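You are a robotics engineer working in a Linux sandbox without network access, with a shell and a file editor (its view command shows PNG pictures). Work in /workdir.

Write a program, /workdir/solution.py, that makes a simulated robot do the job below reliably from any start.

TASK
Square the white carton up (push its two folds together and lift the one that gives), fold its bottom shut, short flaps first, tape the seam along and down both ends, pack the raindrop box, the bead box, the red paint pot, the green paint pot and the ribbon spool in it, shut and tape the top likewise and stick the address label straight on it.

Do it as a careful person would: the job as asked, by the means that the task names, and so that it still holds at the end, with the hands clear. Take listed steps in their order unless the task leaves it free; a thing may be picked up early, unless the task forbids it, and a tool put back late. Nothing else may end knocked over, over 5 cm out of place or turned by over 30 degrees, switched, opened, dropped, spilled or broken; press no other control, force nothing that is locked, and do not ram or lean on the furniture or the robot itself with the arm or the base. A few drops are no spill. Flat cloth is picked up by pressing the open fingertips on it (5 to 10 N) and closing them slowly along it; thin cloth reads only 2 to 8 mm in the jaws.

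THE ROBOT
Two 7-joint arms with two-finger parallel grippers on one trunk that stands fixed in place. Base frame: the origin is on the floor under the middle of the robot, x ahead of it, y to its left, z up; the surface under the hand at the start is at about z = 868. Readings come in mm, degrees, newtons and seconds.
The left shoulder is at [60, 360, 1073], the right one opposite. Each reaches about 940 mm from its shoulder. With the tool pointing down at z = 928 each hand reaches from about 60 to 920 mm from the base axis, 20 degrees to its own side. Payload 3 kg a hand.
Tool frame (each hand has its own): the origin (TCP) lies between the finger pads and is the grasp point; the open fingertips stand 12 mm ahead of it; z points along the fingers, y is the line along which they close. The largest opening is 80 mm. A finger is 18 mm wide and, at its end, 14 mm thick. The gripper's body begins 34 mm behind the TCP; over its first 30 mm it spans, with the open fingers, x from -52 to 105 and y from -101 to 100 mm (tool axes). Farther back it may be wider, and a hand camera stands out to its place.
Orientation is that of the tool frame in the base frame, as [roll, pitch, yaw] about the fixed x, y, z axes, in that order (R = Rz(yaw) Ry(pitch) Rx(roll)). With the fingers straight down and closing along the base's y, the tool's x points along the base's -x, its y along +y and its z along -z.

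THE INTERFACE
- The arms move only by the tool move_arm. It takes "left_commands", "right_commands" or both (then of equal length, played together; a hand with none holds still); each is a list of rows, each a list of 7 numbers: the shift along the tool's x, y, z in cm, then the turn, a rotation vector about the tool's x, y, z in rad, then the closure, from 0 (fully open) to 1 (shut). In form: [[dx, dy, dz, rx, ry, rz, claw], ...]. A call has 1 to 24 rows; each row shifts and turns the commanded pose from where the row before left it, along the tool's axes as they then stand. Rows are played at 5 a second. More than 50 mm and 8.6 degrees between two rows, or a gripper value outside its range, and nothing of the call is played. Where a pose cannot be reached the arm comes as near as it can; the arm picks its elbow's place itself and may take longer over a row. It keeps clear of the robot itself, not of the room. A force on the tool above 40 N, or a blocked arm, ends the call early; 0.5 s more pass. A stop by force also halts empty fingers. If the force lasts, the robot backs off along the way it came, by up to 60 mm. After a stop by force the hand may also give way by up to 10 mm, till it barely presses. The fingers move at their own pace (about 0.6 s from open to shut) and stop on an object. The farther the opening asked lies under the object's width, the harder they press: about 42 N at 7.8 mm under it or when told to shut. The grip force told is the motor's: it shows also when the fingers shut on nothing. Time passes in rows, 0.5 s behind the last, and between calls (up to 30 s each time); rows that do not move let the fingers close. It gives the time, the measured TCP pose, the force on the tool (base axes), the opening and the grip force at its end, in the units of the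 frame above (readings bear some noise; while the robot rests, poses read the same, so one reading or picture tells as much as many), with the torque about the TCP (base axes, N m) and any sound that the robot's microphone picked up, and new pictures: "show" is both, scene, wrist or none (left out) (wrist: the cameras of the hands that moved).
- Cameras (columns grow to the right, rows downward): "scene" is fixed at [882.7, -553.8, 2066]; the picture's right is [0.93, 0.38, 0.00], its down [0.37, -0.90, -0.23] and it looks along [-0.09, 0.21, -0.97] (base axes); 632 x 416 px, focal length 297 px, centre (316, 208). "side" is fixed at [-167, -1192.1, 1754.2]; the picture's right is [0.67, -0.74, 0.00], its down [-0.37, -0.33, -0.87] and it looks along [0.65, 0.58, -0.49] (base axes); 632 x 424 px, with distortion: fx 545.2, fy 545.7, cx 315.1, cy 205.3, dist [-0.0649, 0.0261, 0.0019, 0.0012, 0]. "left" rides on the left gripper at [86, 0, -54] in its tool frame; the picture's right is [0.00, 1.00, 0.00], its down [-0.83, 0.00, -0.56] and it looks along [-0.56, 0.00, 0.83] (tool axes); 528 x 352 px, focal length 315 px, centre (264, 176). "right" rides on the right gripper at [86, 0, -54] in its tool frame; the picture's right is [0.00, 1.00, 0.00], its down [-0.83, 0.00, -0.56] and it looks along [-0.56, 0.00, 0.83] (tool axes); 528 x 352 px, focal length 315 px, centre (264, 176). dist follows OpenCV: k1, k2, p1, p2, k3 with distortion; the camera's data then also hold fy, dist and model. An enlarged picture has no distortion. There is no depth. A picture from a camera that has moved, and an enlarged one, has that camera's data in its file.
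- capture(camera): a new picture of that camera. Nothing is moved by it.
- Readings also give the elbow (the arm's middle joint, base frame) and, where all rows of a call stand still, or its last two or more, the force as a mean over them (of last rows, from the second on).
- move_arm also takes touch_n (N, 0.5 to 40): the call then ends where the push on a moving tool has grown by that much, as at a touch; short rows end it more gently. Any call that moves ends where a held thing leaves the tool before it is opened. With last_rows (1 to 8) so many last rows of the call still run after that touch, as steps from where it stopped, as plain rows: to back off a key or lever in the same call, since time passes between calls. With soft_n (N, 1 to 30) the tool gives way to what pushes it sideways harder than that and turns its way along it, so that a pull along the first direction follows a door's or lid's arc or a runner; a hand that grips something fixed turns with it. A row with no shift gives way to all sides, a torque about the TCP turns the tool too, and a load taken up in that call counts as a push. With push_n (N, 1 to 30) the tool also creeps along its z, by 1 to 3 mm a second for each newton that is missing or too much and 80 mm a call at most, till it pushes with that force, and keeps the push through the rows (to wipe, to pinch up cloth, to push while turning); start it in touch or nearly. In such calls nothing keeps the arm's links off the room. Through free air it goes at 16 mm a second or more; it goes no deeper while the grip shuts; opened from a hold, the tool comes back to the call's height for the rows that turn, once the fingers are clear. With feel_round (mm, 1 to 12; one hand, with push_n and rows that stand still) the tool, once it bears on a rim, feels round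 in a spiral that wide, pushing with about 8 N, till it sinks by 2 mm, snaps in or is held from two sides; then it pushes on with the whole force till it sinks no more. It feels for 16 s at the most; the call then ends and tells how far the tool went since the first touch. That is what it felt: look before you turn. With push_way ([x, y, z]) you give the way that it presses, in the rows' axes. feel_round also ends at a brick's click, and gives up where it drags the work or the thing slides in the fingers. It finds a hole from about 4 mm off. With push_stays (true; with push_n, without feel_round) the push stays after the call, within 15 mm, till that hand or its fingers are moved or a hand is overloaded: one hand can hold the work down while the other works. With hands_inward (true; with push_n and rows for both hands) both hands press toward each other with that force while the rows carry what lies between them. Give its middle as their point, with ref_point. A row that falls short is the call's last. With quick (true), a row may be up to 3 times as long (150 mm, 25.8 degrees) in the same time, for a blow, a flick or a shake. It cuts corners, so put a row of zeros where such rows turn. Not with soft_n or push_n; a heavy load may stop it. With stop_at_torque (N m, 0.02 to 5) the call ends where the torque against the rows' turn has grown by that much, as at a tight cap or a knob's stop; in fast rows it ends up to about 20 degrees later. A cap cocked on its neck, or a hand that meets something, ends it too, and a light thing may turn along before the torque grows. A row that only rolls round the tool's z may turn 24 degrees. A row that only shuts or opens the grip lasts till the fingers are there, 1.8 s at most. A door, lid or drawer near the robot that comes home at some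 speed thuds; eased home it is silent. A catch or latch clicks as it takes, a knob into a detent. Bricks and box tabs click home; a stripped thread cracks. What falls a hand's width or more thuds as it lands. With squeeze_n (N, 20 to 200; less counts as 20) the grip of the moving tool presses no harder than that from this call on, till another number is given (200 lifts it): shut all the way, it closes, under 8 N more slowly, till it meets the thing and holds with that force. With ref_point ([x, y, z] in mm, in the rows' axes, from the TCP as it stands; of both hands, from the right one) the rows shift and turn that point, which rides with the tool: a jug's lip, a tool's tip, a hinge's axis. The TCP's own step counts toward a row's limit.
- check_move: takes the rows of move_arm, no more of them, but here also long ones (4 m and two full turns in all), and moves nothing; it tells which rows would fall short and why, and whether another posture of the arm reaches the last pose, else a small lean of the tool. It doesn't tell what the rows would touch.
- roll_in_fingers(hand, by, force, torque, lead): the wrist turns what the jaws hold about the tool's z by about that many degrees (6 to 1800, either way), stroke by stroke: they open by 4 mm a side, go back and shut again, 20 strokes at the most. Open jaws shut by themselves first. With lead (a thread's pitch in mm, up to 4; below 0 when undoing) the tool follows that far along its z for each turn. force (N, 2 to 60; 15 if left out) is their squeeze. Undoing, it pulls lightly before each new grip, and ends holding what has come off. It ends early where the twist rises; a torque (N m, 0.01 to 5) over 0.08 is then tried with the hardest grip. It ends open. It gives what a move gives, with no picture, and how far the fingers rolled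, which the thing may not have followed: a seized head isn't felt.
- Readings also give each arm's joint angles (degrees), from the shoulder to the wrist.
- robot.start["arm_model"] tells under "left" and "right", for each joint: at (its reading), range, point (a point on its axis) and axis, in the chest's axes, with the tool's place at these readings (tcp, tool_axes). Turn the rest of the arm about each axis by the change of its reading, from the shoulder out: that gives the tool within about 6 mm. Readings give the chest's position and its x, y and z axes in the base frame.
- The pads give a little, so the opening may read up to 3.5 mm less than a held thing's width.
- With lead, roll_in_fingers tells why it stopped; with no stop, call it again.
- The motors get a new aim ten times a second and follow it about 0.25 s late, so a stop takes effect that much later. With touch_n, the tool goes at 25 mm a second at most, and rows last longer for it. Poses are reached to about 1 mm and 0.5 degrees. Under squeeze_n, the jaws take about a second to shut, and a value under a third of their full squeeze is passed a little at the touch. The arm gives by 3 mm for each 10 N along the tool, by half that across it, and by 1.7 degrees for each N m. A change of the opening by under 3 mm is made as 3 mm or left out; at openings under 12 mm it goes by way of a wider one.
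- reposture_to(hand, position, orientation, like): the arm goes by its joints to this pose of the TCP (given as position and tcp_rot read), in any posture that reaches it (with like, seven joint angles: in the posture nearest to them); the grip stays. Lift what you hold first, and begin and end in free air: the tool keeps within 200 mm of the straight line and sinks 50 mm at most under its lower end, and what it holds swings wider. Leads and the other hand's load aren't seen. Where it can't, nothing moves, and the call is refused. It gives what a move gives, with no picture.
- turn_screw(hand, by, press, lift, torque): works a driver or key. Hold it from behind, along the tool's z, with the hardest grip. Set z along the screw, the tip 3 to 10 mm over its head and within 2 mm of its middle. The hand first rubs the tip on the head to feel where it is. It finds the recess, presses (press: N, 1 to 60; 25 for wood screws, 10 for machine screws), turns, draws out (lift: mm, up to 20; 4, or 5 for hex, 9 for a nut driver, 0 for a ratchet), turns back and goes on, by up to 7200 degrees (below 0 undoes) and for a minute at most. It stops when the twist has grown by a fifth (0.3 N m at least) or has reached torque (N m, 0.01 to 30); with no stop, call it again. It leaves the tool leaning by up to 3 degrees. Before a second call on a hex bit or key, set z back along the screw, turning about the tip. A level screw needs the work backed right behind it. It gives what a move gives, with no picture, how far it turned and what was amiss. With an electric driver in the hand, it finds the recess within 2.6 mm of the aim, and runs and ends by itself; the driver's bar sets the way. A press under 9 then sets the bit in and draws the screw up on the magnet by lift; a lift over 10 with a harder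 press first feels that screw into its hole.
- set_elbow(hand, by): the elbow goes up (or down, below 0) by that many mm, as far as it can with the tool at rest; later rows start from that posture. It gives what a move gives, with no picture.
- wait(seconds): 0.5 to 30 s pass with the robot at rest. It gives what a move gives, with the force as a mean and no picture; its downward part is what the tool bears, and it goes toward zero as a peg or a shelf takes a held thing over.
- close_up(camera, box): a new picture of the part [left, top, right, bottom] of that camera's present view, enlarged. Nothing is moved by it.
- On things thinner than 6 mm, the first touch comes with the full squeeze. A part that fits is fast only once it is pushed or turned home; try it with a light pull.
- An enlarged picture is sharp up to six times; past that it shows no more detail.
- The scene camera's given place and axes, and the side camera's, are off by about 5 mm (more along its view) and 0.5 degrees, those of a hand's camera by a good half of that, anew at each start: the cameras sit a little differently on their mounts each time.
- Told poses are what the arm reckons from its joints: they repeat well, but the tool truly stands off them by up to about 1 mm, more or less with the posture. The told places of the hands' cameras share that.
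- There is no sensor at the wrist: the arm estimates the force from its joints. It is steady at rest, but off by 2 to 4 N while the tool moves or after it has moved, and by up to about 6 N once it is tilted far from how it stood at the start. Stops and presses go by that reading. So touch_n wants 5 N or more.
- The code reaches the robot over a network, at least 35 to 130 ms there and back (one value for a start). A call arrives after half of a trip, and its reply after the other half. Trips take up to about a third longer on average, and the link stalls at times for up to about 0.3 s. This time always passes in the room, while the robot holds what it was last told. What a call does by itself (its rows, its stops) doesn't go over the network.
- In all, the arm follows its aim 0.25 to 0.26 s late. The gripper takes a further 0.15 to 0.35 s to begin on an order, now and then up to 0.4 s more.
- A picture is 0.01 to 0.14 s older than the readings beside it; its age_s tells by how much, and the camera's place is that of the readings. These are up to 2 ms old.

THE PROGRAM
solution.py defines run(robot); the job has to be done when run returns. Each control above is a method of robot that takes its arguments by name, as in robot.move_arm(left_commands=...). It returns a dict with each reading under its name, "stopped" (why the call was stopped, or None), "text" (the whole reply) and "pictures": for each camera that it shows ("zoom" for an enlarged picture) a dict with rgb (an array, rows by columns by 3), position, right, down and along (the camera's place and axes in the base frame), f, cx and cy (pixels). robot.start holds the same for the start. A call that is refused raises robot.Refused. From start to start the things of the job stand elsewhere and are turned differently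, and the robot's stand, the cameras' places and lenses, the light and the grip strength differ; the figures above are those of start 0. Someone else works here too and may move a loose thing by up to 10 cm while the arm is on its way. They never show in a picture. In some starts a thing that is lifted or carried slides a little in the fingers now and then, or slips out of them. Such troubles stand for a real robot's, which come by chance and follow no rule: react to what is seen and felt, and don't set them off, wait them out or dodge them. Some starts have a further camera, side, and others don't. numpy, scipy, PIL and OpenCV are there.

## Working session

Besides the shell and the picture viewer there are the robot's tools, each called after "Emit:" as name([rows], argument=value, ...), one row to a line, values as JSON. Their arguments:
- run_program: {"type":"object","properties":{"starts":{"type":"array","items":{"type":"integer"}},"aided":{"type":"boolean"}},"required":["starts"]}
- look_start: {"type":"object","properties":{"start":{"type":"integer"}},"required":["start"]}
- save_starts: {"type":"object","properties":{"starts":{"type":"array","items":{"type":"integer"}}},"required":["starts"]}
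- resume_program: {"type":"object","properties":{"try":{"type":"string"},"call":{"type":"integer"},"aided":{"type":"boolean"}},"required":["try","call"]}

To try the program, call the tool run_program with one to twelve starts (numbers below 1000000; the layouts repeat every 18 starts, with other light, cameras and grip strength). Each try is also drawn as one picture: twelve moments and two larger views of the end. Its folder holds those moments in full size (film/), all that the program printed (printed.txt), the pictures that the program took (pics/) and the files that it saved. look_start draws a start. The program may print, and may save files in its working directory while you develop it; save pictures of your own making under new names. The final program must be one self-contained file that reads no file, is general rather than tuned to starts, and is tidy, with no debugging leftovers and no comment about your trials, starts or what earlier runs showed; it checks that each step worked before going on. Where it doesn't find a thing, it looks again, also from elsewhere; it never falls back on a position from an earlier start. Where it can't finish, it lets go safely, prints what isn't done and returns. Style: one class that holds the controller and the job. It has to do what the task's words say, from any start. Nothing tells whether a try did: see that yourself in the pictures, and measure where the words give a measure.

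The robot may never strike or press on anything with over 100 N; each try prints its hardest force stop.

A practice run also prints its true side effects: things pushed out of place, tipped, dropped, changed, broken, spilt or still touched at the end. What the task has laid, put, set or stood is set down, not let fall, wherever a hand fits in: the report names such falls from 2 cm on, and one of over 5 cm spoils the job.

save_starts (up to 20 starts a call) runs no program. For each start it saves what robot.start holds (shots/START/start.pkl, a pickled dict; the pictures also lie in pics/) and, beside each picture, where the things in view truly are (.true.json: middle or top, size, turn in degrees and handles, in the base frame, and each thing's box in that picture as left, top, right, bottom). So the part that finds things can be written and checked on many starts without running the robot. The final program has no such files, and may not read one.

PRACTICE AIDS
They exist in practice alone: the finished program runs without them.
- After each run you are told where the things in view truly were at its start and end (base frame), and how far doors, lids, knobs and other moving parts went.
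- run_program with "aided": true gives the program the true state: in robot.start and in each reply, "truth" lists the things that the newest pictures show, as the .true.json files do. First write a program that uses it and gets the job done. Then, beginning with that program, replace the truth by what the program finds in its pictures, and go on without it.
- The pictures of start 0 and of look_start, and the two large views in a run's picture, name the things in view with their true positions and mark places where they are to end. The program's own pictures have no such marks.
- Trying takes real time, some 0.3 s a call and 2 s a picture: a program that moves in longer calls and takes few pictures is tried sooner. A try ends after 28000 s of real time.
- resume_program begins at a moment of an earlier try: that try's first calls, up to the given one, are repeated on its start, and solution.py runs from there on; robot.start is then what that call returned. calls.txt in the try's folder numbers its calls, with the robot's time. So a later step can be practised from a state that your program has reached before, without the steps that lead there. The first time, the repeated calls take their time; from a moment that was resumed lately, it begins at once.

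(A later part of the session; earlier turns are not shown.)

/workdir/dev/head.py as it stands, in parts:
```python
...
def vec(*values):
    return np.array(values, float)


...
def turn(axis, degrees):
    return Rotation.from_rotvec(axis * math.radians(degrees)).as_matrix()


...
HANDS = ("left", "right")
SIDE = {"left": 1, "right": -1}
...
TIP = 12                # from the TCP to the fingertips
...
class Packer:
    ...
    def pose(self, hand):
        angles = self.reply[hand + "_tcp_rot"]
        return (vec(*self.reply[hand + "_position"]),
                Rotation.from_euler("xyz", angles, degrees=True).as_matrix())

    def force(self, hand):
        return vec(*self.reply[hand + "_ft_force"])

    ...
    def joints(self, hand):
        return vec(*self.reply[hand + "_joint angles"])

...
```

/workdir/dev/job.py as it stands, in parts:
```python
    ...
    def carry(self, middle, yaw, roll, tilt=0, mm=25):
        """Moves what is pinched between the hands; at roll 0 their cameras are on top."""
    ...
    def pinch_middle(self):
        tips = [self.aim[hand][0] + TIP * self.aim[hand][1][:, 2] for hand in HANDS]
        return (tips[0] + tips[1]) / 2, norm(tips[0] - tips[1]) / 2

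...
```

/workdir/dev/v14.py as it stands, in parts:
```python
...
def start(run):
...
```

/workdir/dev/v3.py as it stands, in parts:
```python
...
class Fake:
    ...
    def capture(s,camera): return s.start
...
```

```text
truly, at the start (base frame, mm): white carton middle [659.0, -176.0, 870.0], turned -90.0 degrees; raindrop box middle [560.0, 39.0, 884.0], turned -80.0 degrees; white carton inside top [619.0, -176.0, 971.0], turned -90.0 degrees; bead box middle [550.0, 170.0, 885.0], turned -34.0 degrees; red paint pot middle [541.0, 258.0, 890.0], turned 60.0 degrees; green paint pot middle [674.0, 215.0, 890.0], turned 97.0 degrees; ribbon spool middle [746.0, 258.0, 881.0], turned 1.0 degrees; address label middle [772.0, 88.0, 943.0], turned -104.0 degrees; white carton left bottom flap middle [566.0, -161.0, 877.0], turned to 0.0 degrees (shut 90.0, open 0.0); white carton front bottom flap middle [563.0, -176.0, 870.0], turned to 0.0 degrees (shut 90.0, open 0.0); white carton back bottom flap middle [563.0, -376.0, 881.0], turned to 0.0 degrees (shut 90.0, open 0.0); white carton right bottom flap middle [567.0, -391.0, 873.0], turned to -0.0 degrees (shut 90.0, open 0.0); white carton left wall middle [659.0, -161.0, 877.0], turned to 2.0 degrees (shut 90.0, open 0.0); white carton back wall middle [660.0, -376.0, 881.0], turned to 178.0 degrees (shut 90.0, open 0.0); label feeder middle [794.0, 82.0, 905.0], turned -104.0 degrees; white carton left top flap middle [751.0, -160.0, 877.0], turned to 0.0 degrees (shut 90.0, open 0.0)
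truly, at the end (base frame, mm): white carton middle [593.0, -25.0, 915.0], turned 10.0 degrees; raindrop box middle [626.0, -178.0, 891.0], turned -171.0 degrees; white carton inside top [611.0, -125.0, 876.0], turned 10.0 degrees; bead box middle [604.0, -51.0, 893.0], turned 100.0 degrees; red paint pot middle [640.0, -107.0, 898.0], turned 115.0 degrees; ribbon spool middle [623.0, -162.0, 920.0], turned -39.0 degrees; address label middle [605.0, -72.0, 963.0], turned -80.0 degrees
truly, parts that move: white carton left bottom flap turns from 90 (shut) to 0 (open) degrees: 0 at the start, -0.2 to 106.8 on the way, 89.8 at the end; white carton front bottom flap turns from 90 (shut) to 0 (open) degrees: 0 at the start, -22.4 to 90.2 on the way, 90 at the end; white carton back bottom flap turns from 90 (shut) to 0 (open) degrees: 0 at the start, -22.7 to 90.2 on the way, 90 at the end; white carton right bottom flap turns from 90 (shut) to 0 (open) degrees: -0 at the start, -0.8 to 106 on the way, 89.8 at the end; white carton left wall turns from 90 (shut) to 0 (open) degrees: 2 at the start, 2 to 102.9 on the way, 88.5 at the end; white carton back wall turns from 90 (shut) to 0 (open) degrees: 178 at the start, 77.1 to 178 on the way, 91.5 at the end; white carton left top flap turns from 90 (shut) to 0 (open) degrees: 0 at the start, -0.3 to 103.1 on the way, 89.8 at the end; third bench drawer slides from 0 (shut) to 360 (open) mm: 0 at the start, 0 to 0 on the way, 0 at the end
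Setback: the green paint pot slipped out
The carton is packed, taped and labelled.

start 10024: the program ran to its end; ended at 1562 s after 945 calls; force stops 0; side effects: none; picture: runs/123_start10024/film.png
truly, at the start (base frame, mm): raindrop box middle [674.0, 168.0, 884.0], turned -52.0 degrees; white carton inside top [622.0, -278.0, 971.0], turned -108.0 degrees; bead box middle [566.0, 32.0, 885.0], turned 126.0 degrees; red paint pot middle [486.0, -194.0, 890.0], turned -109.0 degrees; green paint pot middle [567.0, -48.0, 890.0], turned -76.0 degrees; ribbon spool middle [653.0, -52.0, 881.0], turned -156.0 degrees; address label middle [805.0, -76.0, 943.0], turned -84.0 degrees; open cardboard box middle [717.0, 478.0, 988.0], turned -87.0 degrees; white carton left bottom flap middle [576.0, -247.0, 877.0], turned to 0.0 degrees (shut 90.0, open 0.0); white carton front bottom flap middle [568.0, -260.0, 870.0], turned to 0.0 degrees (shut 90.0, open 0.0); white carton back bottom flap middle [506.0, -451.0, 881.0], turned to 0.0 degrees (shut 90.0, open 0.0); white carton right bottom flap middle [505.0, -466.0, 873.0], turned to -0.0 degrees (shut 90.0, open 0.0); white carton left wall middle [664.0, -276.0, 877.0], turned to 2.0 degrees (shut 90.0, open 0.0); white carton back wall middle [598.0, -480.0, 881.0], turned to 178.0 degrees (shut 90.0, open 0.0); white carton right wall middle [593.0, -495.0, 873.0], turned to 2.0 degrees (shut 90.0, open 0.0)
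truly, at the end (base frame, mm): white carton middle [495.0, -171.0, 915.0], turned 14.0 degrees; raindrop box middle [539.0, -325.0, 891.0], turned -166.0 degrees; white carton inside top [519.0, -270.0, 876.0], turned 14.0 degrees; bead box middle [505.0, -197.0, 893.0], turned -76.0 degrees; red paint pot middle [544.0, -254.0, 894.0], turned 157.0 degrees; green paint pot middle [495.0, -263.0, 898.0], turned 43.0 degrees; ribbon spool middle [533.0, -307.0, 920.0], turned 127.0 degrees; address label middle [507.0, -219.0, 963.0], turned -76.0 degrees; white carton left top flap middle [458.0, -284.0, 957.0], turned to 89.8 degrees (shut 90.0, open 0.0); white carton back top flap middle [538.0, -318.0, 961.0], turned to 89.7 degrees (shut 90.0, open 0.0); white carton left wall middle [409.0, -297.0, 915.0], turned to 88.2 degrees (shut 90.0, open 0.0); white carton back wall middle [550.0, -367.0, 915.0], turned to 91.8 degrees (shut 90.0, open 0.0); white carton front top flap middle [507.0, -220.0, 961.0], turned to 90.0 degrees (shut 90.0, open 0.0); white carton right top flap middle [587.0, -255.0, 957.0], turned to 89.8 degrees (shut 90.0, open 0.0); white carton left bottom flap middle [458.0, -284.0, 873.0], turned to 89.8 degrees (shut 90.0, open 0.0); open cardboard box middle [717.0, 478.0, 988.0], turned -87.0 degrees
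truly, parts that move: white carton left bottom flap turns from 90 (shut) to 0 (open) degrees: 0 at the start, 0 to 108 on the way, 89.8 at the end; white carton front bottom flap turns from 90 (shut) to 0 (open) degrees: 0 at the start, -23 to 90.2 on the way, 90 at the end; white carton back bottom flap turns from 90 (shut) to 0 (open) degrees: 0 at the start, -24.3 to 90.2 on the way, 90 at the end; white carton right bottom flap turns from 90 (shut) to 0 (open) degrees: -0 at the start, -0.7 to 105.9 on the way, 89.8 at the end; white carton left wall turns from 90 (shut) to 0 (open) degrees: 2 at the start, 2 to 104.1 on the way, 88.2 at the end; white carton back wall turns from 90 (shut) to 0 (open) degrees: 178 at the start, 75.9 to 178 on the way, 91.8 at the end; white carton right wall turns from 90 (shut) to 0 (open) degrees: 2 at the start, 2 to 104.1 on the way, 88.2 at the end; third bench drawer slides from 0 (shut) to 360 (open) mm: 0 at the start, 0 to 0 on the way, 0 at the end
Setback: the red paint pot slipped out
The carton is packed, taped and labelled.

start 10025: the program ran to its end; ended at 1402 s after 903 calls; force stops 0; side effects: none; picture: runs/123_start10025/film.png
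truly, at the start (base frame, mm): white carton middle [610.0, -80.0, 870.0], turned -90.0 degrees; raindrop box middle [645.0, 97.0, 884.0], turned 3.0 degrees; white carton inside top [570.0, -80.0, 971.0], turned -90.0 degrees; bead box middle [632.0, 287.0, 885.0], turned 33.0 degrees; red paint pot middle [499.0, 150.0, 890.0], turned -123.0 degrees; green paint pot middle [492.0, 313.0, 890.0], turned 19.0 degrees; ribbon spool middle [479.0, 242.0, 881.0], turned -117.0 degrees; address label middle [758.0, 150.0, 943.0], turned -90.0 degrees; white carton back wall middle [610.0, -280.0, 881.0], turned to 178.0 degrees (shut 90.0, open 0.0); white carton back top flap middle [706.0, -280.0, 881.0], turned to 0.0 degrees (shut 90.0, open 0.0); white carton left wall middle [610.0, -65.0, 877.0], turned to 2.0 degrees (shut 90.0, open 0.0); white carton right wall middle [610.0, -295.0, 873.0], turned to 2.0 degrees (shut 90.0, open 0.0); white carton left top flap middle [702.0, -65.0, 877.0], turned to 0.0 degrees (shut 90.0, open 0.0); white carton front top flap middle [706.0, -80.0, 870.0], turned to 0.0 degrees (shut 90.0, open 0.0); white carton right top flap middle [702.0, -295.0, 873.0], turned to -0.0 degrees (shut 90.0, open 0.0); white carton back bottom flap middle [514.0, -280.0, 881.0], turned to 0.0 degrees (shut 90.0, open 0.0)
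truly, at the end (base frame, mm): white carton middle [560.0, 13.0, 915.0], turned 16.0 degrees; raindrop box middle [605.0, -139.0, 891.0], turned 16.0 degrees; white carton inside top [587.0, -85.0, 876.0], turned 16.0 degrees; bead box middle [569.0, -12.0, 893.0], turned 106.0 degrees; red paint pot middle [611.0, -64.0, 898.0], turned -25.0 degrees; green paint pot middle [561.0, -79.0, 898.0], turned 121.0 degrees; ribbon spool middle [599.0, -122.0, 920.0], turned -174.0 degrees; address label middle [575.0, -37.0, 963.0], turned -74.0 degrees; red tape gun middle [622.0, -517.0, 897.0], turned 11.0 degrees
truly, parts that move: white carton back wall turns from 90 (shut) to 0 (open) degrees: 178 at the start, 76.1 to 178 on the way, 91.8 at the end; white carton back top flap turns from 90 (shut) to 0 (open) degrees: 0 at the start, -17.3 to 90.2 on the way, 89.7 at the end; white carton left wall turns from 90 (shut) to 0 (open) degrees: 2 at the start, 2 to 103.9 on the way, 88.2 at the end; white carton right wall turns from 90 (shut) to 0 (open) degrees: 2 at the start, 2 to 103.9 on the way, 88.2 at the end; white carton left top flap turns from 90 (shut) to 0 (open) degrees: 0 at the start, 0 to 103.2 on the way, 89.8 at the end; white carton front top flap turns from 90 (shut) to 0 (open) degrees: 0 at the start, -17.7 to 90.2 on the way, 90.1 at the end; white carton right top flap turns from 90 (shut) to 0 (open) degrees: -0 at the start, -0 to 103.2 on the way, 89.8 at the end; white carton back bottom flap turns from 90 (shut) to 0 (open) degrees: 0 at the start, -22.8 to 90.2 on the way, 90 at the end
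Setback: the ribbon spool slipped out
The carton is packed, taped and labelled.
```

```bash
cd /workdir/dev; tail -42 ../runs/123_start10017/calls.txt | tr '\n' ';'; ls ../runs/123_start10017/film; sed -n '/def lift(\*angles)/,/def place_carton/p' job.py
```

```text
380 565.0 s reposture_to;381 568.8 s move_arm;382 568.8 s capture;383 568.9 s capture;384 571.8 s move_arm;385 577.5 s move_arm;386 579.1 s move_arm;387 579.2 s capture;388 580.4 s move_arm;389 585.8 s move_arm;390 587.0 s move_arm;391 589.5 s move_arm;392 589.6 s capture;393 591.0 s move_arm;394 592.8 s move_arm;395 597.3 s move_arm;396 602.0 s move_arm;397 603.5 s move_arm;398 604.8 s move_arm;399 605.6 s move_arm;400 606.4 s move_arm;401 607.1 s move_arm;402 608.0 s move_arm;403 608.8 s move_arm;404 609.6 s move_arm;405 610.6 s move_arm;406 611.4 s move_arm;407 612.8 s move_arm;408 614.3 s move_arm;409 616.1 s move_arm;410 619.7 s move_arm;411 623.3 s move_arm;412 625.3 s move_arm;413 627.0 s move_arm;414 629.4 s move_arm;415 631.4 s move_arm;416 633.4 s move_arm;417 635.2 s move_arm;418 637.0 s move_arm;419 640.8 s move_arm;420 642.3 s reposture_to;421 644.2 s reposture_to;00_0s.png
01_23s.png
02_59s.png
03_82s.png
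04_107s.png
05_156s.png
06_201s.png
07_290s.png
08_360s.png
09_444s.png
10_611s.png
11_644s.png
        def lift(*angles):
            """From 64 degrees on the wall bears on the left hand's housing, which goes along."""
            ways = {"left": [], "right": []}
            for angle in angles:
                s, c = sincos(angle)
                share = np.interp(angle, (10, 20, 50, 70), (1, 0.6, 0.3, 0.1))
                lean = np.interp(angle, (10, 55), (0, 10))
                along = 76 * (vec(*sincos(max(angle, 64))) - sincos(64))
                ways["left"].append(at(touch["left"] + share * give["left"] + lean * 0.3 - along[1],
                                       15.5 + lean * 0.4 + along[0], turn(X, -lean) @ down(-90)))
                ways["right"].append(at(touch["right"] + share * give["right"] + 200 * (1 - c),
                                        16 + 200 * s - min(angle / 20, 2)))
            self.must(mm=8, **ways)

        lift(5, 10)
        lift(20, 30, 40, 50)
        lift(60, 70)
        lift(80, 86)
        if self.feel("right", -Z, 6, 14, step=1) is None:
            raise Stuck("the carton did not come up")
        wall = touch["right"] - 37 + 190
        far = wall + 2 * HALF_LONG
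        self.must(mm=10, left=[at(far + 65, 40)])
        self.must(left=[at(far + 110, 190, down(-90)), at(far + 125, 190, down(), 62),
                        at(far + 50, PINCH, frame(-Y, -X))])
        self.must(mm=8, left=[at(far + TIP + 1, PINCH)])

        def swung(tilt, opening, z):
            """The right hand turns level while its outer finger keeps the wall up."""
            R = turn(X, tilt) @ down()
            corner = R @ vec(0, -opening / 2, TIP)
            return at(wall - 1 - corner[1] - max(tilt - 90, 0) / 4, z - corner[2], R, opening)

        self.must(mm=8, deg=5, right=[swung(*pose) for pose in (
            (25, 70, 191), (45, 45, 190), (70, 28, 190), (97, 28, 190), (97, 14, 188), (97, 0, 186),
            (97, 0, 186), (90, 0, 186), (90, 20, 167), (90, 40, 147), (90, 62, PINCH - 31), (90, 62, PINCH - 31))])
        if not self.squeeze(M @ Y, 7, 14):
            raise Stuck("the squared carton was not felt between the hands")

    def squeeze(self, across, newtons, limit):
        """Brings the hands together till they press with that force."""
        def push():
            return (self.force("left") - self.force("right")) @ across / 2

        before, gone = push(), 0
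        while gone < limit:
            missing = newtons - (push() - before)
            if missing <= 0:
                return True
            step = float(np.clip(missing * 0.16, 0.5, 2))
            self.shift(left=-across * step, right=across * step)
            gone += step
        return False

    def carry(self, middle, yaw, roll, tilt=0, mm=25):
        """Moves what is pinched between the hands; at roll 0 their cameras are on top."""
        half = self.pinch_half
        ways = {}
        for hand in HANDS:
            R = turn(Z, yaw) @ turn(Y, roll) @ frame(-SIDE[hand] * Y, Z) @ turn(Y, -tilt)
            tip = middle + turn(Z, yaw) @ Y * SIDE[hand] * (half + 9 * abs(sincos(tilt)[0]))
            ways[hand] = [(tip - TIP * R[:, 2], R)]
        self.must(mm=mm, deg=6, **ways)

    def pinch_middle(self):
        tips = [self.aim[hand][0] + TIP * self.aim[hand][1][:, 2] for hand in HANDS]
        return (tips[0] + tips[1]) / 2, norm(tips[0] - tips[1]) / 2

    def lower_pinched(self, across):
        """Sets what is pinched down on the bench and draws the hands back."""
        before = self.force("left")[2] + self.force("right")[2]
        for _ in range(18):
            self.shift(left=-1.5 * Z, right=-1.5 * Z)
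            if self.force("left")[2] + self.force("right")[2] - before > 5:
                break
        self.pinch_half = None
        self.shift(mm=3, left=9 * across, right=-9 * across)
        self.shift(left=50 * across + 30 * Z, right=-50 * across + 30 * Z)

    def stand_up(self):
        """Stands the tube on its top flaps, and bends it past square once so that it stays."""
        middle, self.pinch_half = self.pinch_middle()
        goal = vec(self.edge + 120, self.station[0][1], BENCH)
        held = goal + vec(PINCH - HALF_WIDE, 0, 146 + 9)
        self.carry(vec(middle[0], middle[1], held[2] + 110), self.flat[1], -90)
        self.carry(held + 110 * Z, 0, 0)
        self.carry(held, 0, 0)
        bends = [sincos(angle) for angle in (10, 20, 30, 40, 30, 20, 10, 0)]
        self.must(mm=15, **{hand: [(self.aim[hand][0] + SHORT_HINGE * vec((side - 1) * s, side * (c - 1), 0),)
                                   for s, c in bends] for hand, side in SIDE.items()})
        self.lower_pinched(Y)
        self.carton, self.top = (goal, 90), TOP_UPTURNED

    def erect(self):
        for _ in range(3):
            self.clear_bench()
            self.slide_flat()
            if self.attempt(self.square_up):
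                self.stand_up()
                return
            self.withdraw()
        raise Stuck("could not square the carton up")

    def flap_grip(self, hand, splay=0, skew=0, lift=0, back=0):
        """Way point for jaws round that hand's long flap, bent outward by `splay`."""
        side = SIDE[hand]
        (s, c), (ahead, aside) = sincos(splay), sincos(skew)
        return self.at(side * (55 - LONG_HINGE * ahead), side * (LONG_HINGE * aside + FLAP_GRIP * s),
                       FLAP_GRIP * c + lift, turn(X, -side * splay) @ down(-90 - 90 * side), back=back)

    def grip_flaps(self):
        """Takes both long flaps. The palms bear on their edges first, so that the carton stays."""
        splay, skew = -self.flaps[0], self.skew
        for hand in HANDS:
            above = self.flap_grip(hand, splay, skew, back=68)
            self.must(**{hand: self.swing(hand, above[0], self.carton[1] - 90 - 90 * SIDE[hand], 44) + [above]})
            self.true_up(hand)
            self.must(mm=15, **{hand: [self.flap_grip(hand, splay, skew, back=4)]})
        if all(self.feel(hand, self.aim[hand][1][:, 2], 3, 10) for hand in HANDS):
            self.must(**{hand: [(None, None, 0)] * 5 for hand in HANDS})
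        if not all(1.5 < self.width(hand) < 8 for hand in HANDS):
            raise Stuck("a long flap is not in the jaws")

    def place_carton(self, place, flaps):
```

View /workdir/runs/123_start10017/film.png

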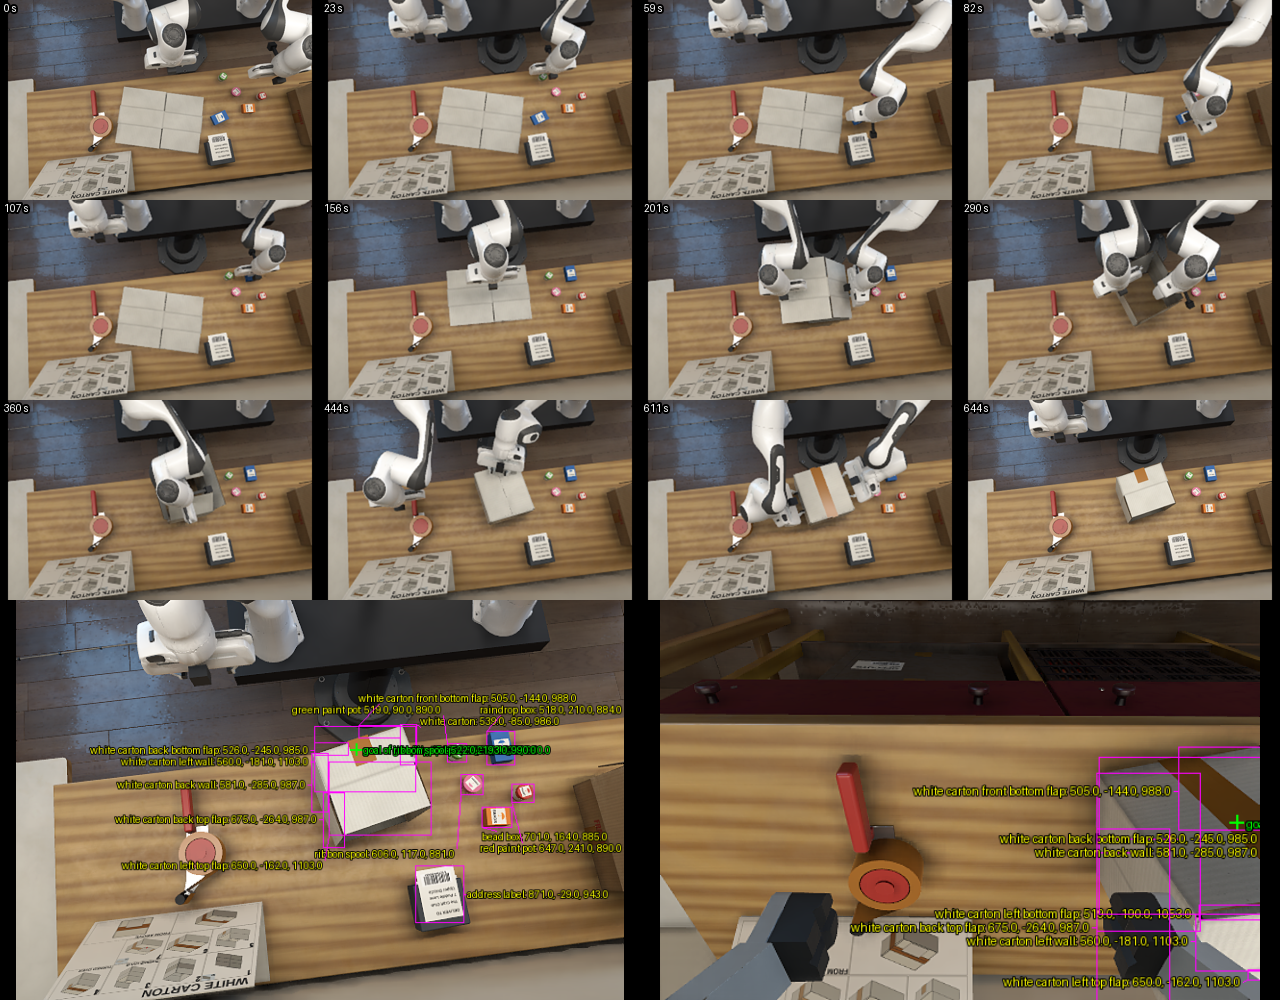

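```bash
cd /workdir/dev; cat > ../solution.py <<'EOF'
def run(robot):
    print(robot.start["text"])
    robot.capture(camera="scene")
    robot.capture(camera="right")
    robot.capture(camera="left")
EOF
```

```text
(no output)
```

Emit:
resume_program(try="123_start10017", call=412)

```text
start 10017: the program ran to its end; ended at 626 s after 3 calls; force stops 0; side effects: order carton is still touched; order carton back is still touched; order carton back top is still touched; order carton front top is still touched; picture: runs/124_start10017/film.png
truly, at the start (base frame, mm): white carton middle [725.0, -197.0, 870.0], turned -104.0 degrees; raindrop box middle [730.0, 9.0, 884.0], turned 17.0 degrees; white carton inside top [687.0, -187.0, 971.0], turned -104.0 degrees; bead box middle [701.0, 164.0, 885.0], turned -5.0 degrees; red paint pot middle [647.0, 241.0, 890.0], turned 9.0 degrees; green paint pot middle [520.0, 59.0, 890.0], turned 46.0 degrees; ribbon spool middle [606.0, 117.0, 881.0], turned -147.0 degrees; address label middle [871.0, -29.0, 943.0], turned -88.0 degrees; white carton back bottom flap middle [582.0, -366.0, 881.0], turned to 0.0 degrees (shut 90.0, open 0.0); white carton left bottom flap middle [640.0, -159.0, 877.0], turned to 0.0 degrees (shut 90.0, open 0.0); white carton front bottom flap middle [632.0, -173.0, 870.0], turned to 0.0 degrees (shut 90.0, open 0.0); white carton right bottom flap middle [582.0, -382.0, 873.0], turned to -0.0 degrees (shut 90.0, open 0.0); white carton back wall middle [676.0, -390.0, 881.0], turned to 178.0 degrees (shut 90.0, open 0.0); white carton left wall middle [729.0, -182.0, 877.0], turned to 2.0 degrees (shut 90.0, open 0.0); white carton right wall middle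 [672.0, -405.0, 873.0], turned to 2.0 degrees (shut 90.0, open 0.0); white carton left top flap middle [819.0, -205.0, 877.0], turned to 0.0 degrees (shut 90.0, open 0.0)
truly, at the end (base frame, mm): white carton middle [506.0, -85.0, 1090.0], turned -166.0 degrees; raindrop box middle [518.0, 210.0, 884.0], turned 90.0 degrees; white carton inside top [490.0, -193.0, 1099.0], turned -166.0 degrees; bead box middle [701.0, 164.0, 885.0], turned -5.0 degrees; red paint pot middle [647.0, 241.0, 890.0], turned 9.0 degrees; green paint pot middle [519.0, 90.0, 890.0], turned 46.0 degrees; ribbon spool middle [606.0, 117.0, 881.0], turned -147.0 degrees; address label middle [871.0, -29.0, 943.0], turned -88.0 degrees; white carton back wall middle [548.0, -284.0, 1085.0], turned to 91.9 degrees (shut 90.0, open 0.0); white carton front top flap middle [599.0, -66.0, 1069.0], turned to 0.9 degrees (shut 90.0, open 0.0); white carton back top flap middle [640.0, -264.0, 1064.0], turned to 0.7 degrees (shut 90.0, open 0.0); white carton front bottom flap middle [473.0, -144.0, 1100.0], turned to 90.0 degrees (shut 90.0, open 0.0); white carton back bottom flap middle [493.0, -244.0, 1094.0], turned to 89.8 degrees (shut 90.0, open 0.0); white carton left wall middle [551.0, -179.0, 1201.0], turned to 88.1 degrees (shut 90.0, open 0.0); white carton left bottom flap middle [500.0, -188.0, 1161.0], turned to 89.8 degrees (shut 90.0, open 0.0); white carton left top flap middle [640.0, -160.0, 1182.0], turned to 0.1 degrees (shut 90.0, open 0.0)
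truly, parts that move: white carton back bottom flap turns from 90 (shut) to 0 (open) degrees: 0 at the start, -24.5 to 90.2 on the way, 89.8 at the end; white carton left bottom flap turns from 90 (shut) to 0 (open) degrees: 0 at the start, 0 to 106.9 on the way, 89.8 at the end; white carton front bottom flap turns from 90 (shut) to 0 (open) degrees: 0 at the start, -23.6 to 90.2 on the way, 90 at the end; white carton right bottom flap turns from 90 (shut) to 0 (open) degrees: -0 at the start, -0 to 107 on the way, 89.8 at the end; white carton back wall turns from 90 (shut) to 0 (open) degrees: 178 at the start, 75.7 to 178 on the way, 91.9 at the end; white carton left wall turns from 90 (shut) to 0 (open) degrees: 2 at the start, 2 to 104.3 on the way, 88.1 at the end; white carton right wall turns from 90 (shut) to 0 (open) degrees: 2 at the start, 2 to 104.3 on the way, 88.1 at the end; white carton left top flap turns from 90 (shut) to 0 (open) degrees: 0 at the start, 0 to 0.1 on the way, 0.1 at the end
time_s: 625.3
left_position: [536.8, -61.2, 1141.8]
left_tcp_rot: [179.8, -49.9, -77.9]
left_ft_force: [-1.0, 8.6, -5.5]
left_ft_torque: [-0.28, 0.04, -0.4]
left_gripper_width: 79.8
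left_grip_force: 0.0
left_joint angles: [23.3, -0.5, 14.7, 120.3, 61.8, 34.2, 94.7]
left_elbow: [123.0, 310.2, 1390.0]
right_position: [585.7, -292.5, 1140.7]
right_tcp_rot: [-179.7, -50.0, 102.0]
right_ft_force: [1.8, -11.3, -3.3]
right_ft_torque: [0.05, -0.17, 0.2]
right_gripper_width: 80.0
right_grip_force: 0.1
right_joint angles: [24.9, 4.0, -34.8, 109.7, 47.3, 91.5, 58.1]
right_elbow: [160.9, -365.0, 1384.0]
left joints allow a turn about the tool's z of: [300.0, -20.0]
right joints allow a turn about the tool's z of: [60.0, -260.0]
chest position: [0.1, -0.3, 1073.0]
chest axes: [[1.0, 0.0, -0.0001], [0.0, 1.0, 0.0001], [0.0001, -0.0001, 1.0]]
```

```bash
cd /workdir/dev
cat > ../solution.py <<'EOF'
def run(robot):
    for k in ("time_s","left_position","right_position","left_ft_force","right_ft_force","left_joint angles","right_joint angles"):
        print(k, robot.start[k])
EOF
```

```text
(no output)
```

Emit:
resume_program(try="123_start10017", call=410)

```text
start 10017: the program ran to its end; ended at 620 s after 0 calls; force stops 0; side effects: order carton is still touched; order carton back is still touched; picture: runs/125_start10017/film.png
truly, at the start (base frame, mm): white carton middle [725.0, -197.0, 870.0], turned -104.0 degrees; raindrop box middle [730.0, 9.0, 884.0], turned 17.0 degrees; white carton inside top [687.0, -187.0, 971.0], turned -104.0 degrees; bead box middle [701.0, 164.0, 885.0], turned -5.0 degrees; red paint pot middle [647.0, 241.0, 890.0], turned 9.0 degrees; green paint pot middle [520.0, 59.0, 890.0], turned 46.0 degrees; ribbon spool middle [606.0, 117.0, 881.0], turned -147.0 degrees; address label middle [871.0, -29.0, 943.0], turned -88.0 degrees; white carton back bottom flap middle [582.0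, -366.0, 881.0], turned to 0.0 degrees (shut 90.0, open 0.0); white carton left bottom flap middle [640.0, -159.0, 877.0], turned to 0.0 degrees (shut 90.0, open 0.0); white carton front bottom flap middle [632.0, -173.0, 870.0], turned to 0.0 degrees (shut 90.0, open 0.0); white carton right bottom flap middle [582.0, -382.0, 873.0], turned to -0.0 degrees (shut 90.0, open 0.0); white carton back wall middle [676.0, -390.0, 881.0], turned to 178.0 degrees (shut 90.0, open 0.0); white carton left wall middle [729.0, -182.0, 877.0], turned to 2.0 degrees (shut 90.0, open 0.0); white carton right wall middle [672.0, -405.0, 873.0], turned to 2.0 degrees (shut 90.0, open 0.0); white carton left top flap middle [819.0, -205.0, 877.0], turned to 0.0 degrees (shut 90.0, open 0.0)
truly, at the end (base frame, mm): white carton middle [527.0, -80.0, 1131.0], turned 12.0 degrees; raindrop box middle [518.0, 210.0, 884.0], turned 90.0 degrees; white carton inside top [579.0, -173.0, 1106.0], turned 12.0 degrees; bead box middle [701.0, 164.0, 885.0], turned -5.0 degrees; red paint pot middle [647.0, 241.0, 890.0], turned 9.0 degrees; green paint pot middle [519.0, 90.0, 890.0], turned 46.0 degrees; ribbon spool middle [606.0, 117.0, 881.0], turned -147.0 degrees; address label middle [871.0, -29.0, 943.0], turned -88.0 degrees; white carton back wall middle [574.0, -278.0, 1135.0], turned to 91.9 degrees (shut 90.0, open 0.0); white carton front bottom flap middle [573.0, -122.0, 1103.0], turned to 90.1 degrees (shut 90.0, open 0.0); white carton back bottom flap middle [599.0, -221.0, 1108.0], turned to 89.9 degrees (shut 90.0, open 0.0); white carton back top flap middle [499.0, -294.0, 1193.0], turned to 0.5 degrees (shut 90.0, open 0.0); white carton front top flap middle [452.0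, -97.0, 1189.0], turned to 0.8 degrees (shut 90.0, open 0.0); white carton right bottom flap middle [622.0, -165.0, 1161.0], turned to 89.8 degrees (shut 90.0, open 0.0); white carton left bottom flap middle [544.0, -178.0, 1055.0], turned to 89.8 degrees (shut 90.0, open 0.0); white carton right wall middle [619.0, -165.0, 1226.0], turned to 88.1 degrees (shut 90.0, open 0.0)
truly, parts that move: white carton back bottom flap turns from 90 (shut) to 0 (open) degrees: 0 at the start, -24.5 to 90.2 on the way, 89.9 at the end; white carton left bottom flap turns from 90 (shut) to 0 (open) degrees: 0 at the start, 0 to 106.9 on the way, 89.8 at the end; white carton front bottom flap turns from 90 (shut) to 0 (open) degrees: 0 at the start, -23.6 to 90.2 on the way, 90.1 at the end; white carton right bottom flap turns from 90 (shut) to 0 (open) degrees: -0 at the start, -0 to 107 on the way, 89.8 at the end; white carton back wall turns from 90 (shut) to 0 (open) degrees: 178 at the start, 75.7 to 178 on the way, 91.9 at the end; white carton left wall turns from 90 (shut) to 0 (open) degrees: 2 at the start, 2 to 104.3 on the way, 88.1 at the end; white carton right wall turns from 90 (shut) to 0 (open) degrees: 2 at the start, 2 to 104.3 on the way, 88.1 at the end; white carton left top flap turns from 90 (shut) to 0 (open) degrees: 0 at the start, 0 to 0 on the way, 0 at the end
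time_s 619.7
left_position [537.1, -63.7, 1132.9]
right_position [585.5, -289.6, 1132.7]
left_ft_force [0.1, 7.2, -5.6]
right_ft_force [1.3, -11.4, -1.8]
left_joint angles [21.7, 2.8, 10.1, 127.4, 121.4, 57.5, -49.5]
right_joint angles [12.7, 18.6, -32.4, 110.5, 78.3, 119.5, -42.1]
```

```bash
cd /workdir/dev
cat > tdrag.py <<'EOF'
import sys
src=''.join(open(f).read() for f in ('head.py','job.py','job2.py','see.py'))
src+='''

def run(robot):
    me = Packer(robot)
'''+open(sys.argv[1]).read()
open('../solution.py','w').write(src)
EOF
cat > /tmp/body.py <<'EOF'
    def show(t):
        T = {x["name"]: vec(*x["middle"]) for x in robot.capture(camera="scene")["truth"] if "middle" in x and "carton" in x["name"]}
        mid = me.pinch_middle()[0]
        print(t, me.reply["time_s"], me.force("left"), me.force("right"), me.joints("left")[:3], {k[13:]: (v - mid).round().tolist() for k, v in T.items() if k[13:] in ("left wall", "right wall", "left bottom flap", "right bottom flap")})
    tips = [me.pose(h)[0] + TIP * me.pose(h)[1][:, 2] for h in HANDS]
    yaw = math.degrees(math.atan2(*(tips[0] - tips[1])[:2][::-1])) - 90
    print(tips, yaw)
    show("start")
    across = turn(Z, yaw) @ Y
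    for h in HANDS:
        me.aim[h] = me.aim[h][0] - SIDE[h] * across * 2.8, me.aim[h][1]
    mid, half = me.pinch_middle()
    me.pinch_half = half
    for roll in (-162, -144, -126, -108, -90, -60, -30, 0):
        me.carry(mid, yaw, roll, 0)
        show(roll)
EOF
python3 tdrag.py /tmp/body.py
```

```text
(no output)
```

Emit:
resume_program(try="123_start10017", call=409, aided=true)

```text
start 10017: the program ran to its end; ended at 628 s after 17 calls; force stops 0; side effects: order carton is still touched; order carton back is still touched; picture: runs/126_start10017/film.png
truly, at the start (base frame, mm): white carton middle [725.0, -197.0, 870.0], turned -104.0 degrees; raindrop box middle [730.0, 9.0, 884.0], turned 17.0 degrees; white carton inside top [687.0, -187.0, 971.0], turned -104.0 degrees; bead box middle [701.0, 164.0, 885.0], turned -5.0 degrees; red paint pot middle [647.0, 241.0, 890.0], turned 9.0 degrees; green paint pot middle [520.0, 59.0, 890.0], turned 46.0 degrees; ribbon spool middle [606.0, 117.0, 881.0], turned -147.0 degrees; address label middle [871.0, -29.0, 943.0], turned -88.0 degrees; white carton back bottom flap middle [582.0, -366.0, 881.0], turned to 0.0 degrees (shut 90.0, open 0.0); white carton left bottom flap middle [640.0, -159.0, 877.0], turned to 0.0 degrees (shut 90.0, open 0.0); white carton front bottom flap middle [632.0, -173.0, 870.0], turned to 0.0 degrees (shut 90.0, open 0.0); white carton right bottom flap middle [582.0, -382.0, 873.0], turned to -0.0 degrees (shut 90.0, open 0.0); white carton back wall middle [676.0, -390.0, 881.0], turned to 178.0 degrees (shut 90.0, open 0.0); white carton left wall middle [729.0, -182.0, 877.0], turned to 2.0 degrees (shut 90.0, open 0.0); white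 carton right wall middle [672.0, -405.0, 873.0], turned to 2.0 degrees (shut 90.0, open 0.0); white carton left top flap middle [819.0, -205.0, 877.0], turned to 0.0 degrees (shut 90.0, open 0.0)
truly, at the end (base frame, mm): white carton middle [537.0, -78.0, 1147.0], turned 12.0 degrees; raindrop box middle [518.0, 210.0, 884.0], turned 90.0 degrees; white carton inside top [535.0, -182.0, 1115.0], turned 12.0 degrees; bead box middle [701.0, 164.0, 885.0], turned -5.0 degrees; red paint pot middle [647.0, 241.0, 890.0], turned 9.0 degrees; green paint pot middle [519.0, 90.0, 890.0], turned 46.0 degrees; ribbon spool middle [606.0, 117.0, 881.0], turned -147.0 degrees; address label middle [871.0, -29.0, 943.0], turned -88.0 degrees; white carton back wall middle [584.0, -276.0, 1143.0], turned to 91.9 degrees (shut 90.0, open 0.0); white carton back bottom flap middle [547.0, -232.0, 1106.0], turned to 89.8 degrees (shut 90.0, open 0.0); white carton front bottom flap middle [521.0, -133.0, 1110.0], turned to 90.0 degrees (shut 90.0, open 0.0); white carton back top flap middle [641.0, -264.0, 1219.0], turned to 0.4 degrees (shut 90.0, open 0.0); white carton front top flap middle [595.0, -66.0, 1223.0], turned to 0.8 degrees (shut 90.0, open 0.0); white carton right bottom flap middle [588.0, -173.0, 1071.0], turned to 89.8 degrees (shut 90.0, open 0.0); white carton left bottom flap middle [484.0, -191.0, 1151.0], turned to 89.8 degrees (shut 90.0, open 0.0); white carton right wall middle [652.0, -158.0, 1074.0], turned to 88.1 degrees (shut 90.0, open 0.0)
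truly, parts that move: white carton back bottom flap turns from 90 (shut) to 0 (open) degrees: 0 at the start, -24.5 to 90.2 on the way, 89.8 at the end; white carton left bottom flap turns from 90 (shut) to 0 (open) degrees: 0 at the start, 0 to 106.9 on the way, 89.8 at the end; white carton front bottom flap turns from 90 (shut) to 0 (open) degrees: 0 at the start, -23.6 to 90.2 on the way, 90 at the end; white carton right bottom flap turns from 90 (shut) to 0 (open) degrees: -0 at the start, -0 to 107 on the way, 89.8 at the end; white carton back wall turns from 90 (shut) to 0 (open) degrees: 178 at the start, 75.7 to 178 on the way, 91.9 at the end; white carton left wall turns from 90 (shut) to 0 (open) degrees: 2 at the start, 2 to 104.3 on the way, 88.1 at the end; white carton right wall turns from 90 (shut) to 0 (open) degrees: 2 at the start, 2 to 104.3 on the way, 88.1 at the end; white carton left top flap turns from 90 (shut) to 0 (open) degrees: 0 at the start, 0 to 0 on the way, 0 at the end
[array([ 539.31542275,  -75.83339884, 1133.4       ]), array([ 582.78462394, -278.16688946, 1132.41633216])] 12.125083505118909
start 616.1 [-1.3  6.7 -5.3] [  0.2 -11.2  -2.4] [23.2  2.7  8.7] {}
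-162 617.6 [-1.6  8.9 -4.6] [  0.9 -11.9  -2.8] [22.9  2.7  9. ] {}
-144 618.9 [-2.   8.1 -4.4] [ 1.3 -9.7 -2.8] [22.6  2.8  9.3] {}
-126 620.2 [-0.2  6.7 -6.2] [ 1.5 -9.7 -3.2] [22.3  2.7  9.6] {}
-108 621.5 [-2.2  6.6 -5.9] [  1.5 -11.   -3.4] [22.   2.7  9.9] {}
-90 622.8 [-0.5  7.9 -4.3] [  0.2 -10.4  -1.9] [21.6  2.8 10.2] {}
-60 624.4 [-2.1  7.8 -5.5] [  1.4 -10.   -2.8] [21.2  2.7 10.7] {}
-30 626.1 [-0.9  9.4 -7.1] [  2.  -11.8  -2.3] [20.6  2.9 11.2] {}
0 627.8 [-3.   8.3 -4.7] [  3.  -11.5  -5.5] [20.2  2.8 11.7] {}
```

```bash
cd /workdir/dev
cat > ../solution.py <<'EOF'
def run(robot):
    for k in ("time_s","left_position","right_position","left_ft_force","right_ft_force","left_ft_torque","right_ft_torque"):
        print(k, robot.start[k])
    robot.capture(camera="scene")
    robot.capture(camera="left")
    robot.capture(camera="right")
EOF
```

```text
(no output)
```

Emit:
resume_program(try="123_start10017", call=408)

```text
start 10017: the program ran to its end; ended at 615 s after 3 calls; force stops 0; side effects: order carton is still touched; order carton back is still touched; picture: runs/127_start10017/film.png
truly, at the start (base frame, mm): white carton middle [725.0, -197.0, 870.0], turned -104.0 degrees; raindrop box middle [730.0, 9.0, 884.0], turned 17.0 degrees; white carton inside top [687.0, -187.0, 971.0], turned -104.0 degrees; bead box middle [701.0, 164.0, 885.0], turned -5.0 degrees; red paint pot middle [647.0, 241.0, 890.0], turned 9.0 degrees; green paint pot middle [520.0, 59.0, 890.0], turned 46.0 degrees; ribbon spool middle [606.0, 117.0, 881.0], turned -147.0 degrees; address label middle [871.0, -29.0, 943.0], turned -88.0 degrees; white carton back bottom flap middle [582.0, -366.0, 881.0], turned to 0.0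 degrees (shut 90.0, open 0.0); white carton left bottom flap middle [640.0, -159.0, 877.0], turned to 0.0 degrees (shut 90.0, open 0.0); white carton front bottom flap middle [632.0, -173.0, 870.0], turned to 0.0 degrees (shut 90.0, open 0.0); white carton right bottom flap middle [582.0, -382.0, 873.0], turned to -0.0 degrees (shut 90.0, open 0.0); white carton back wall middle [676.0, -390.0, 881.0], turned to 178.0 degrees (shut 90.0, open 0.0); white carton left wall middle [729.0, -182.0, 877.0], turned to 2.0 degrees (shut 90.0, open 0.0); white carton right wall middle [672.0, -405.0, 873.0], turned to 2.0 degrees (shut 90.0, open 0.0); white carton left top flap middle [819.0, -205.0, 877.0], turned to 0.0 degrees (shut 90.0, open 0.0)
truly, at the end (base frame, mm): white carton middle [543.0, -77.0, 1119.0], turned -168.0 degrees; raindrop box middle [518.0, 210.0, 884.0], turned 90.0 degrees; white carton inside top [587.0, -171.0, 1151.0], turned -168.0 degrees; bead box middle [701.0, 164.0, 885.0], turned -5.0 degrees; red paint pot middle [647.0, 241.0, 890.0], turned 9.0 degrees; green paint pot middle [519.0, 90.0, 890.0], turned 46.0 degrees; ribbon spool middle [606.0, 117.0, 881.0], turned -147.0 degrees; address label middle [871.0, -29.0, 943.0], turned -88.0 degrees; white carton back wall middle [580.0, -277.0, 1123.0], turned to 91.9 degrees (shut 90.0, open 0.0); white carton back bottom flap middle [597.0, -222.0, 1159.0], turned to 89.9 degrees (shut 90.0, open 0.0); white carton front bottom flap middle [580.0, -121.0, 1156.0], turned to 90.1 degrees (shut 90.0, open 0.0); white carton back top flap middle [523.0, -288.0, 1046.0], turned to 0.5 degrees (shut 90.0, open 0.0); white carton front top flap middle [486.0, -89.0, 1043.0], turned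 to 0.8 degrees (shut 90.0, open 0.0); white carton right bottom flap middle [535.0, -184.0, 1194.0], turned to 89.9 degrees (shut 90.0, open 0.0); white carton left bottom flap middle [637.0, -159.0, 1115.0], turned to 89.9 degrees (shut 90.0, open 0.0); white carton right wall middle [470.0, -196.0, 1192.0], turned to 88.1 degrees (shut 90.0, open 0.0)
truly, parts that move: white carton back bottom flap turns from 90 (shut) to 0 (open) degrees: 0 at the start, -24.5 to 90.2 on the way, 89.9 at the end; white carton left bottom flap turns from 90 (shut) to 0 (open) degrees: 0 at the start, 0 to 106.9 on the way, 89.9 at the end; white carton front bottom flap turns from 90 (shut) to 0 (open) degrees: 0 at the start, -23.6 to 90.2 on the way, 90.1 at the end; white carton right bottom flap turns from 90 (shut) to 0 (open) degrees: -0 at the start, -0 to 107 on the way, 89.9 at the end; white carton back wall turns from 90 (shut) to 0 (open) degrees: 178 at the start, 75.7 to 178 on the way, 91.9 at the end; white carton left wall turns from 90 (shut) to 0 (open) degrees: 2 at the start, 2 to 104.3 on the way, 88.1 at the end; white carton right wall turns from 90 (shut) to 0 (open) degrees: 2 at the start, 2 to 104.3 on the way, 88.1 at the end; white carton left top flap turns from 90 (shut) to 0 (open) degrees: 0 at the start, 0 to 0 on the way, 0 at the end
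time_s 614.3
left_position [536.8, -61.2, 1140.9]
right_position [586.0, -292.6, 1139.4]
left_ft_force [0.2, 7.2, -6.0]
right_ft_force [2.2, -10.7, -3.2]
left_ft_torque [-0.52, -0.1, -0.27]
right_ft_torque [0.06, -0.31, -0.16]
```

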